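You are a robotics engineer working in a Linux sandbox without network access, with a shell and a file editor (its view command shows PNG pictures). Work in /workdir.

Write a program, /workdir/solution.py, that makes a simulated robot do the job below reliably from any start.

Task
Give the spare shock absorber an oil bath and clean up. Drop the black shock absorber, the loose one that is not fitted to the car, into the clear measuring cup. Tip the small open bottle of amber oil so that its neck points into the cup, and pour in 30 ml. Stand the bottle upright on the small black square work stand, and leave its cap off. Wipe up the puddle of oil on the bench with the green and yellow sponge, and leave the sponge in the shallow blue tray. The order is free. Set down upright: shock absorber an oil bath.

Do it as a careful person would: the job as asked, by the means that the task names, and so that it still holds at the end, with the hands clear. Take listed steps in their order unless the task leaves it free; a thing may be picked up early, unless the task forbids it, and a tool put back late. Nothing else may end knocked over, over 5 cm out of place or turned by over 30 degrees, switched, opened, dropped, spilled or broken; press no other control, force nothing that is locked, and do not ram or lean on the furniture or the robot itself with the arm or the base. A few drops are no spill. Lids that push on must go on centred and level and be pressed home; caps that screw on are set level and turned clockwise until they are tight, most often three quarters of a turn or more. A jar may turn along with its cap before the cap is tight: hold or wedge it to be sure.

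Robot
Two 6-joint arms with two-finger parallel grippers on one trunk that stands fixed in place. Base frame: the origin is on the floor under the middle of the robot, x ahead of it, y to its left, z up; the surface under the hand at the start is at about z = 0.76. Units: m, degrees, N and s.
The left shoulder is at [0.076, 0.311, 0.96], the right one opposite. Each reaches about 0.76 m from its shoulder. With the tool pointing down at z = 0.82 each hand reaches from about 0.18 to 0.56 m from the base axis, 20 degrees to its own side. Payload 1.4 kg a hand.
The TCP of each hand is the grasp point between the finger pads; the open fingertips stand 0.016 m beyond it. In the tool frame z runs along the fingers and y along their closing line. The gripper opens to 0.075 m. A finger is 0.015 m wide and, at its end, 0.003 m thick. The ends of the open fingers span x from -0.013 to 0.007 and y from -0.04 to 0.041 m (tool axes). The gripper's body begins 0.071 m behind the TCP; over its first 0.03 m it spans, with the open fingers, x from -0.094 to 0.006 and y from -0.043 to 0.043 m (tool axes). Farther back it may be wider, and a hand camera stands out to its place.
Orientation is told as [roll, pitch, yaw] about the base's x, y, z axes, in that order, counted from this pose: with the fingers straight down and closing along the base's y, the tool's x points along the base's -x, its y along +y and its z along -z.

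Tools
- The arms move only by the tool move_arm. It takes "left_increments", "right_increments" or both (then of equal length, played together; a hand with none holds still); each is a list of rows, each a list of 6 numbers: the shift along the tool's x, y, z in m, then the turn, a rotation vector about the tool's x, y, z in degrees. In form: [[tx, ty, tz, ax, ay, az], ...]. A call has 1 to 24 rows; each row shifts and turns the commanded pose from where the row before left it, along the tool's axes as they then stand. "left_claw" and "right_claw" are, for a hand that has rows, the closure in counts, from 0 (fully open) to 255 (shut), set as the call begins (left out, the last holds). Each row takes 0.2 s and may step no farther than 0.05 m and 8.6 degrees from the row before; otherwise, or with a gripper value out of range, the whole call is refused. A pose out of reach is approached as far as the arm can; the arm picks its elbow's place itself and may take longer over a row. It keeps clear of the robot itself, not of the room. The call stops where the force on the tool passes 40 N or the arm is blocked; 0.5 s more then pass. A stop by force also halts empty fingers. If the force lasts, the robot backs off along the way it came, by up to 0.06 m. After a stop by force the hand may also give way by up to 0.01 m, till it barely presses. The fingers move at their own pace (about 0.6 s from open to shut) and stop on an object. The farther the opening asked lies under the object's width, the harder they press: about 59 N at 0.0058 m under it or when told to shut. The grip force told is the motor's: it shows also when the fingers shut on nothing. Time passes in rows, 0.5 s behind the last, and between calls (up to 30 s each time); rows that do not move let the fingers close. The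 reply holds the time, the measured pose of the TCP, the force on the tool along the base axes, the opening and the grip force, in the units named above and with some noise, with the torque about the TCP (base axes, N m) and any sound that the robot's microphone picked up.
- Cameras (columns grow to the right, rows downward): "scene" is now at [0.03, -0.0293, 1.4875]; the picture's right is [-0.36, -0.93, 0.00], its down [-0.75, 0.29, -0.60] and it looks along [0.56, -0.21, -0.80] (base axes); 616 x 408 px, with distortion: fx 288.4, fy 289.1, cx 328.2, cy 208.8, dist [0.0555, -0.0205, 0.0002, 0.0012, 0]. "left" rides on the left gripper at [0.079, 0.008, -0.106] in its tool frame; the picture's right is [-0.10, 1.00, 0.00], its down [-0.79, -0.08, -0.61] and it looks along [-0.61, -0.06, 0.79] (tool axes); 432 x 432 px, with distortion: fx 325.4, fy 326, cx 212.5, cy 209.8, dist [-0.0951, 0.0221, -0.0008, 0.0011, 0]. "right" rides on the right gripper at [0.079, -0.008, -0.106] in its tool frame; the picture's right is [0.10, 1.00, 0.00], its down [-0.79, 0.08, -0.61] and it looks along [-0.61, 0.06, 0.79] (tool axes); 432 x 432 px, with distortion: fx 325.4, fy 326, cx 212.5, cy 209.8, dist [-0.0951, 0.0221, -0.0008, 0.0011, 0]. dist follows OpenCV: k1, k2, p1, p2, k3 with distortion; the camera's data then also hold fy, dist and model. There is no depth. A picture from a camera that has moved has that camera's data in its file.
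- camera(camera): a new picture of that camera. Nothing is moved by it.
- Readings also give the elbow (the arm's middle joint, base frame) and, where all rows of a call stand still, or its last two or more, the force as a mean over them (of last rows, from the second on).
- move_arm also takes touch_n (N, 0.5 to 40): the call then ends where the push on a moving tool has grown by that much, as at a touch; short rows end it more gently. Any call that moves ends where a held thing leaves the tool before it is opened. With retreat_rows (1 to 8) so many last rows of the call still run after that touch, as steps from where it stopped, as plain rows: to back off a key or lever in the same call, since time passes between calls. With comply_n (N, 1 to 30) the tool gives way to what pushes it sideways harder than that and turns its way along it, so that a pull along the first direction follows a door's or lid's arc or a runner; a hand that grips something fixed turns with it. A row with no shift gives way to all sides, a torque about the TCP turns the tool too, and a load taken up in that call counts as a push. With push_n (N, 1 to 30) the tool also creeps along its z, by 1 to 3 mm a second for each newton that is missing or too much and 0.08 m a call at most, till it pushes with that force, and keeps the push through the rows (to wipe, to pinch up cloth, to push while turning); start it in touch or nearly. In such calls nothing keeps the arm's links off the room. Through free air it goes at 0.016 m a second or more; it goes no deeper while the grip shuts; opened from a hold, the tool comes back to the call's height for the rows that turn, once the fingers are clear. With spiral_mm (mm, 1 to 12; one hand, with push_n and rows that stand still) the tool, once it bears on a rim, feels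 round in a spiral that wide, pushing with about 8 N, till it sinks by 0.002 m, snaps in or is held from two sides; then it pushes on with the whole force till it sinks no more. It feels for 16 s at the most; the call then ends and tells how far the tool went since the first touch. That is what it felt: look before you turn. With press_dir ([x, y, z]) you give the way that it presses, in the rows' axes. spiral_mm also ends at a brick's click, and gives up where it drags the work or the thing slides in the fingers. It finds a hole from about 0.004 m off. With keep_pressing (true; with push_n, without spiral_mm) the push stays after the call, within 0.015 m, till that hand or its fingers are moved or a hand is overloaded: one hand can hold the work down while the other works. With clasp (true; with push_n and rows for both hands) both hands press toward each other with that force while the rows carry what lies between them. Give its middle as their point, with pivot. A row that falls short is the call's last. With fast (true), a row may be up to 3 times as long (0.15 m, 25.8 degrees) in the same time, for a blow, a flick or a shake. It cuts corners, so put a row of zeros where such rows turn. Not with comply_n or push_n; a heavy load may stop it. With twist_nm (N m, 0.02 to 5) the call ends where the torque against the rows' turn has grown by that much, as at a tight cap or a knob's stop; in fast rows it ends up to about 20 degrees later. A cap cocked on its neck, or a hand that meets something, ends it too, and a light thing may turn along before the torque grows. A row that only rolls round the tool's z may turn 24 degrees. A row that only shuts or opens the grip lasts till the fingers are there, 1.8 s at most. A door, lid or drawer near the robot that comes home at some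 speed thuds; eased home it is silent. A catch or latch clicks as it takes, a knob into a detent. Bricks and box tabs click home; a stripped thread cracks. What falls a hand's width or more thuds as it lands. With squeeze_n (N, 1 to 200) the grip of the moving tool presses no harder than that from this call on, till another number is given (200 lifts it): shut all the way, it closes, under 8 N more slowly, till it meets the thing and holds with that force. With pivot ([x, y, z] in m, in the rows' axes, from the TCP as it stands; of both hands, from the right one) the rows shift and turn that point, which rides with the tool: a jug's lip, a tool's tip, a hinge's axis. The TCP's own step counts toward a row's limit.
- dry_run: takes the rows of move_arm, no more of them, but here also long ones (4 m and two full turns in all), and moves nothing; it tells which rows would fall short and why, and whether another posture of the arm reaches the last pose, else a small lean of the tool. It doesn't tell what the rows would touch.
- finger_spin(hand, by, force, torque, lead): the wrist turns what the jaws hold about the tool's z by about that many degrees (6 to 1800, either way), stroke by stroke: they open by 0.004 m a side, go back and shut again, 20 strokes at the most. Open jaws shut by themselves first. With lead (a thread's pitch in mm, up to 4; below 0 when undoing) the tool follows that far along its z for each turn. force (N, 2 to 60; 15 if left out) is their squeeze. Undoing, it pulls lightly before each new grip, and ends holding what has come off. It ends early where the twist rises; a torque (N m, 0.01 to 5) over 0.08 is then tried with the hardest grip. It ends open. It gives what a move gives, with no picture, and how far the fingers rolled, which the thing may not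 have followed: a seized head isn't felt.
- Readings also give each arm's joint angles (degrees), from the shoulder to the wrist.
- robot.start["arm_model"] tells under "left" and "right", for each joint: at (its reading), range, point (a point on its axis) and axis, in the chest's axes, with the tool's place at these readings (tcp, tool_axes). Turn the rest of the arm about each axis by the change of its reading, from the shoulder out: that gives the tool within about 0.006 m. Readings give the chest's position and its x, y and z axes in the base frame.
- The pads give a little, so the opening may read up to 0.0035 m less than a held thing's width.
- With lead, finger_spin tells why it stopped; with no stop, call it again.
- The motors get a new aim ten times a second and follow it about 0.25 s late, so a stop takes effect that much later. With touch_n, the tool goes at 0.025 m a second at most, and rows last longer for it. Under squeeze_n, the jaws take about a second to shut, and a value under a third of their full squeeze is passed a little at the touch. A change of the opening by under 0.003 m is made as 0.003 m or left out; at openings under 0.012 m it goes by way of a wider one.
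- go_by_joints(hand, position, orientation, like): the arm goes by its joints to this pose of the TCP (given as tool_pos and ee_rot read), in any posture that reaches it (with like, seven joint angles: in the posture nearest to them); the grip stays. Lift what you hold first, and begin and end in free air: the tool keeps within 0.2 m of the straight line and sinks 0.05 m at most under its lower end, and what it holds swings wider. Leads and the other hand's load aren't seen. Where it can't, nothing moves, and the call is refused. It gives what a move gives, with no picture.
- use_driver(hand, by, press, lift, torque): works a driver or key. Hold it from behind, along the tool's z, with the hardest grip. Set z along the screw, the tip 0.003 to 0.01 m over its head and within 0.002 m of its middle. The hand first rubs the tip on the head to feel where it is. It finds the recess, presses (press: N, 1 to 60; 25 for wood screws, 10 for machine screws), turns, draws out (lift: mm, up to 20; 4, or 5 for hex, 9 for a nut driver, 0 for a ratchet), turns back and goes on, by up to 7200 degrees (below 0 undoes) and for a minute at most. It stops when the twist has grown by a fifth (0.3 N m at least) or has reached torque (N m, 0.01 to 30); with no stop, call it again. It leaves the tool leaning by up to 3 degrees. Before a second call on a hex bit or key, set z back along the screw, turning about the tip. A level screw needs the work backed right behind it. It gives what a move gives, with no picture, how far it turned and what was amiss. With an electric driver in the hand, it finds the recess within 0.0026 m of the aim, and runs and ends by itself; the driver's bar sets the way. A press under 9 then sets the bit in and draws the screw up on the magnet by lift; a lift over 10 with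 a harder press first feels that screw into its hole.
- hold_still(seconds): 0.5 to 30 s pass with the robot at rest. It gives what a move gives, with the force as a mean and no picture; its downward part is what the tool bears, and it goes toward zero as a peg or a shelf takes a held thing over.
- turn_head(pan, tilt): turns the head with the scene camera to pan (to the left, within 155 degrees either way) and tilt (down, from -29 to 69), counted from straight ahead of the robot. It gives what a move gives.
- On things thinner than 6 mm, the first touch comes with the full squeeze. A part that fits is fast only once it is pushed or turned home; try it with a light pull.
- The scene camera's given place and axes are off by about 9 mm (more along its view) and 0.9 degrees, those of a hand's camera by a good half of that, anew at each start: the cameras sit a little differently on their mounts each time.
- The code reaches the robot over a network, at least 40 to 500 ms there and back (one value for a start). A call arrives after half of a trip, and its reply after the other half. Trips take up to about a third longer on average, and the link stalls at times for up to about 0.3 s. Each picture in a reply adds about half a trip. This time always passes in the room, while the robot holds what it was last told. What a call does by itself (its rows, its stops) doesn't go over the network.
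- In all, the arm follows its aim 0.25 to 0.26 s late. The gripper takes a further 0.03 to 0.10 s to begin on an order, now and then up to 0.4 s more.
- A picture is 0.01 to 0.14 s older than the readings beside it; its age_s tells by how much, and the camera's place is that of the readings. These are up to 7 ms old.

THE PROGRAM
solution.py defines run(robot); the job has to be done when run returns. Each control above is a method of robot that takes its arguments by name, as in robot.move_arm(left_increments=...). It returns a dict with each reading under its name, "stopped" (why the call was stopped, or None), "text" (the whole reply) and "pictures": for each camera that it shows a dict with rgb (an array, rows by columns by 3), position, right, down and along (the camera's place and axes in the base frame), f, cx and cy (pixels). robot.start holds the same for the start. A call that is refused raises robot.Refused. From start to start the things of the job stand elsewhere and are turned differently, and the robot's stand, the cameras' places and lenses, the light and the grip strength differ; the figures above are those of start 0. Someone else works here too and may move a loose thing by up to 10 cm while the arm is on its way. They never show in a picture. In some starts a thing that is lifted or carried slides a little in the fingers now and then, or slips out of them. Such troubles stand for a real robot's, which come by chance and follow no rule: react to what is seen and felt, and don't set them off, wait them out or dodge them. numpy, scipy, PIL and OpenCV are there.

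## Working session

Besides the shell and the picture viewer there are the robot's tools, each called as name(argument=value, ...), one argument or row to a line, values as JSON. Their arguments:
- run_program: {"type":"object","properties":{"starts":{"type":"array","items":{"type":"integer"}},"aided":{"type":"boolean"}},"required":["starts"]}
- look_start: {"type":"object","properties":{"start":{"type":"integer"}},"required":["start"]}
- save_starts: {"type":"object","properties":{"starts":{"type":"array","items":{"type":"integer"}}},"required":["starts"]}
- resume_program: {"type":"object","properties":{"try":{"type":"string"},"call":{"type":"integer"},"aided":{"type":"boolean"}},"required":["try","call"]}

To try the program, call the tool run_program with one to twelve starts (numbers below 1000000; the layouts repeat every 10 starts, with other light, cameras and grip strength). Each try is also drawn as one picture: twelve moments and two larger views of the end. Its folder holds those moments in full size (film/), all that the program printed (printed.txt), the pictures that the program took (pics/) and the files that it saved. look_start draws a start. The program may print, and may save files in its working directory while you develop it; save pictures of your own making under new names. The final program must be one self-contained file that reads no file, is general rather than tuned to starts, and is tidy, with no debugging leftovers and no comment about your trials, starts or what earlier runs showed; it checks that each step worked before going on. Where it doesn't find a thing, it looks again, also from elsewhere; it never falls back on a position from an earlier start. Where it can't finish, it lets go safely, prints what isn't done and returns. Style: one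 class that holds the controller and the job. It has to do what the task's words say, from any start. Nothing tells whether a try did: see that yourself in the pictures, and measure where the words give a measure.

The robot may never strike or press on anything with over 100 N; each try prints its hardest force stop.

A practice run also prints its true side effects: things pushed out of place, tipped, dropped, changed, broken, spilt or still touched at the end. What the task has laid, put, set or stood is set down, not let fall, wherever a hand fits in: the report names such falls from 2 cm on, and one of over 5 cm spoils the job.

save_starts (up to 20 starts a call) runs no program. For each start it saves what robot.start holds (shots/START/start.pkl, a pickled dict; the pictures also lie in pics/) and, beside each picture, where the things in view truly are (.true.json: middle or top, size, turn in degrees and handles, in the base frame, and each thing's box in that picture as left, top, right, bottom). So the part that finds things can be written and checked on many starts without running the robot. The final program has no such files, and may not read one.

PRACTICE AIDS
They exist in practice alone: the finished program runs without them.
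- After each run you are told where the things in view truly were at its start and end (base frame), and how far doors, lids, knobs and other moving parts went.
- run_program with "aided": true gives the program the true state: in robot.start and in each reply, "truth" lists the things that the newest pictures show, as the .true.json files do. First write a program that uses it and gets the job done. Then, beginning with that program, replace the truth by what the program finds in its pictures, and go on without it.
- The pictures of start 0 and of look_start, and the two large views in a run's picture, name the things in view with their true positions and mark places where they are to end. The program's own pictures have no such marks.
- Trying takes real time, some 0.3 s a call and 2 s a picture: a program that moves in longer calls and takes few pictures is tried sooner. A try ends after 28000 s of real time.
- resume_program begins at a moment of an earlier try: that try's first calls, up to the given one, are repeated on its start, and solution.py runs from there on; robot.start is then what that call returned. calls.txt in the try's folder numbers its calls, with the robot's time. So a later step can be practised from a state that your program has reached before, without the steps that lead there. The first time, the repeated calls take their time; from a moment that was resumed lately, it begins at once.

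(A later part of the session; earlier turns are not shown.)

View /workdir/tmp/tile37.png

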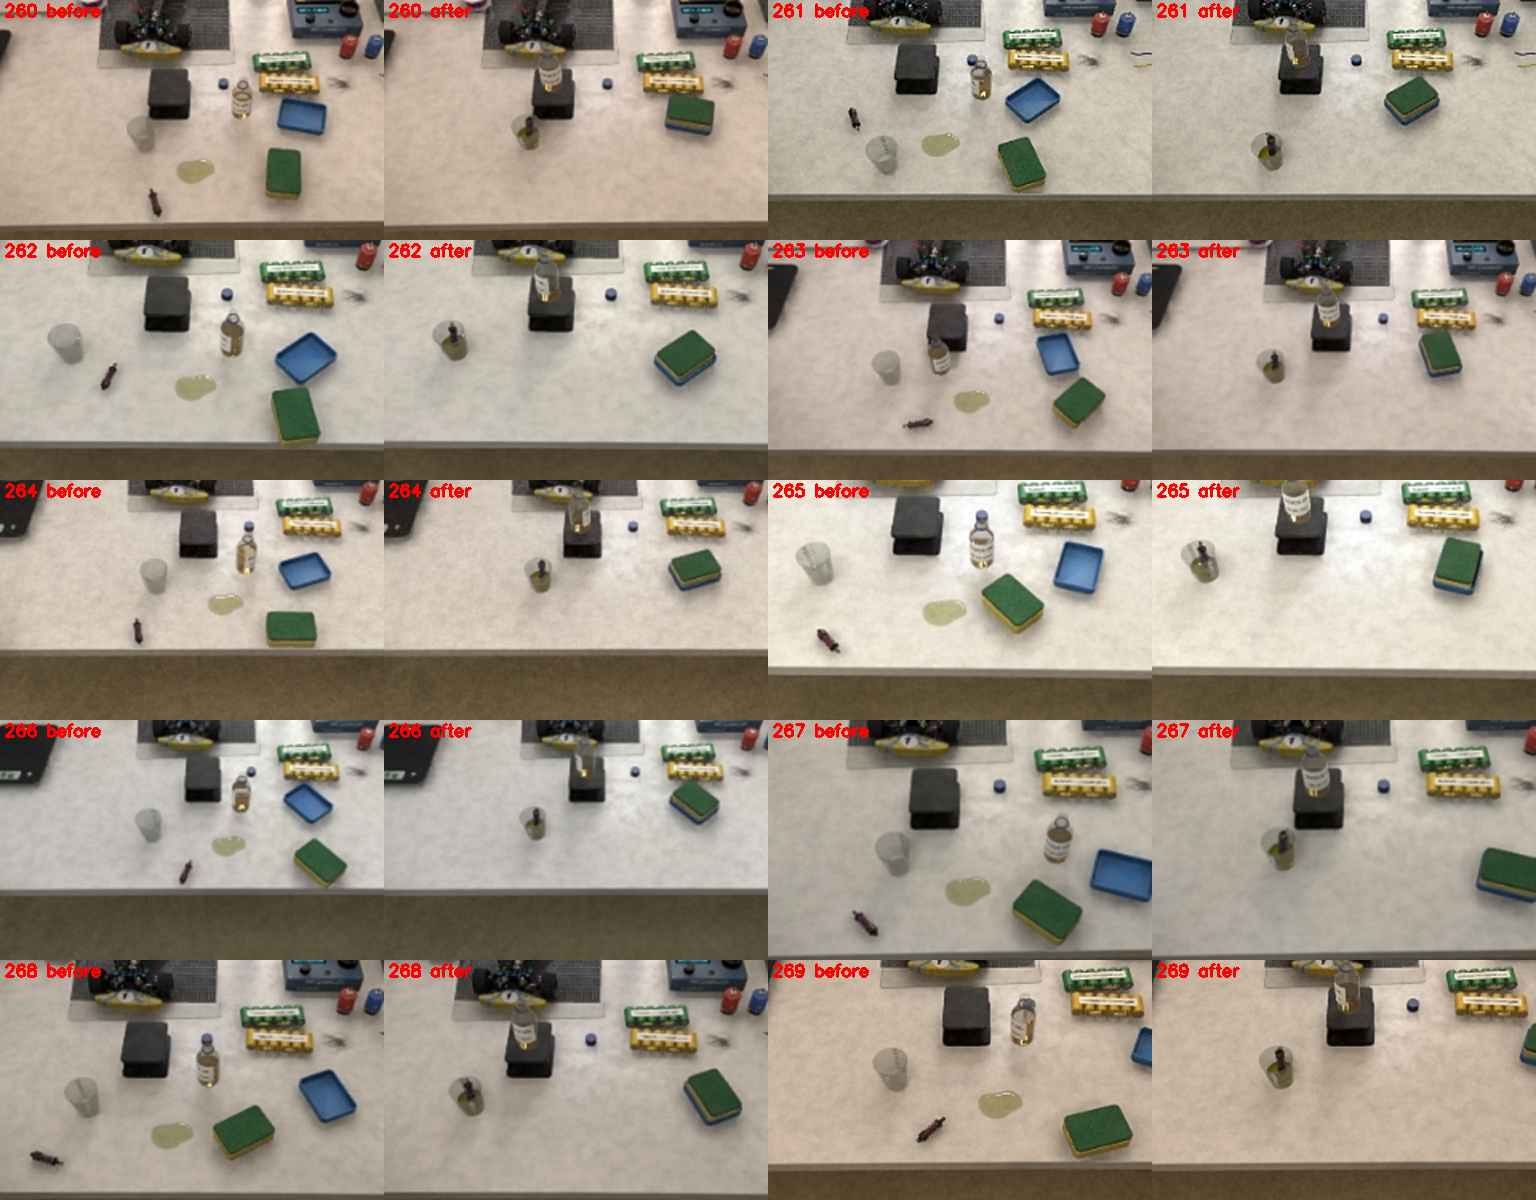

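```bash
cd /workdir && cmp solution.py tmp/final_v11.py && echo same && python3 -m py_compile solution.py && wc -l solution.py && grep -nE "open\(|truth|pickle|imwrite|\.save\(|np\.load|imread" solution.py; grep -nE "^(class|def|import|from) " solution.py; grep -niE "#.*(start [0-9]|trial|earlier run|run [0-9])" solution.py
```

```text
same
1522 solution.py
7:import re
9:import cv2
10:import numpy as np
11:from scipy import ndimage
12:from scipy.spatial.distance import cdist
13:from scipy.spatial.transform import Rotation
21:def turn(vector):
30:def about(axis, angle):
34:def shift(vector):
41:def along(axis, length):
45:def nudge(six):
50:def place(pose):
54:def rotvec(pose):
58:def heading(vector):
62:def length(vector):
66:def apply(pose, points):
70:def hand(yaw, lean=0.0, side=0.0):
75:def grid(*axes):
80:def rings(profile, count=32):
86:def pillow(wide, profile):
93:def slab(long, wide, corner, profile):
101:def ramp(value, zero, one):
212:class OilBath:
1521:def run(robot):
```

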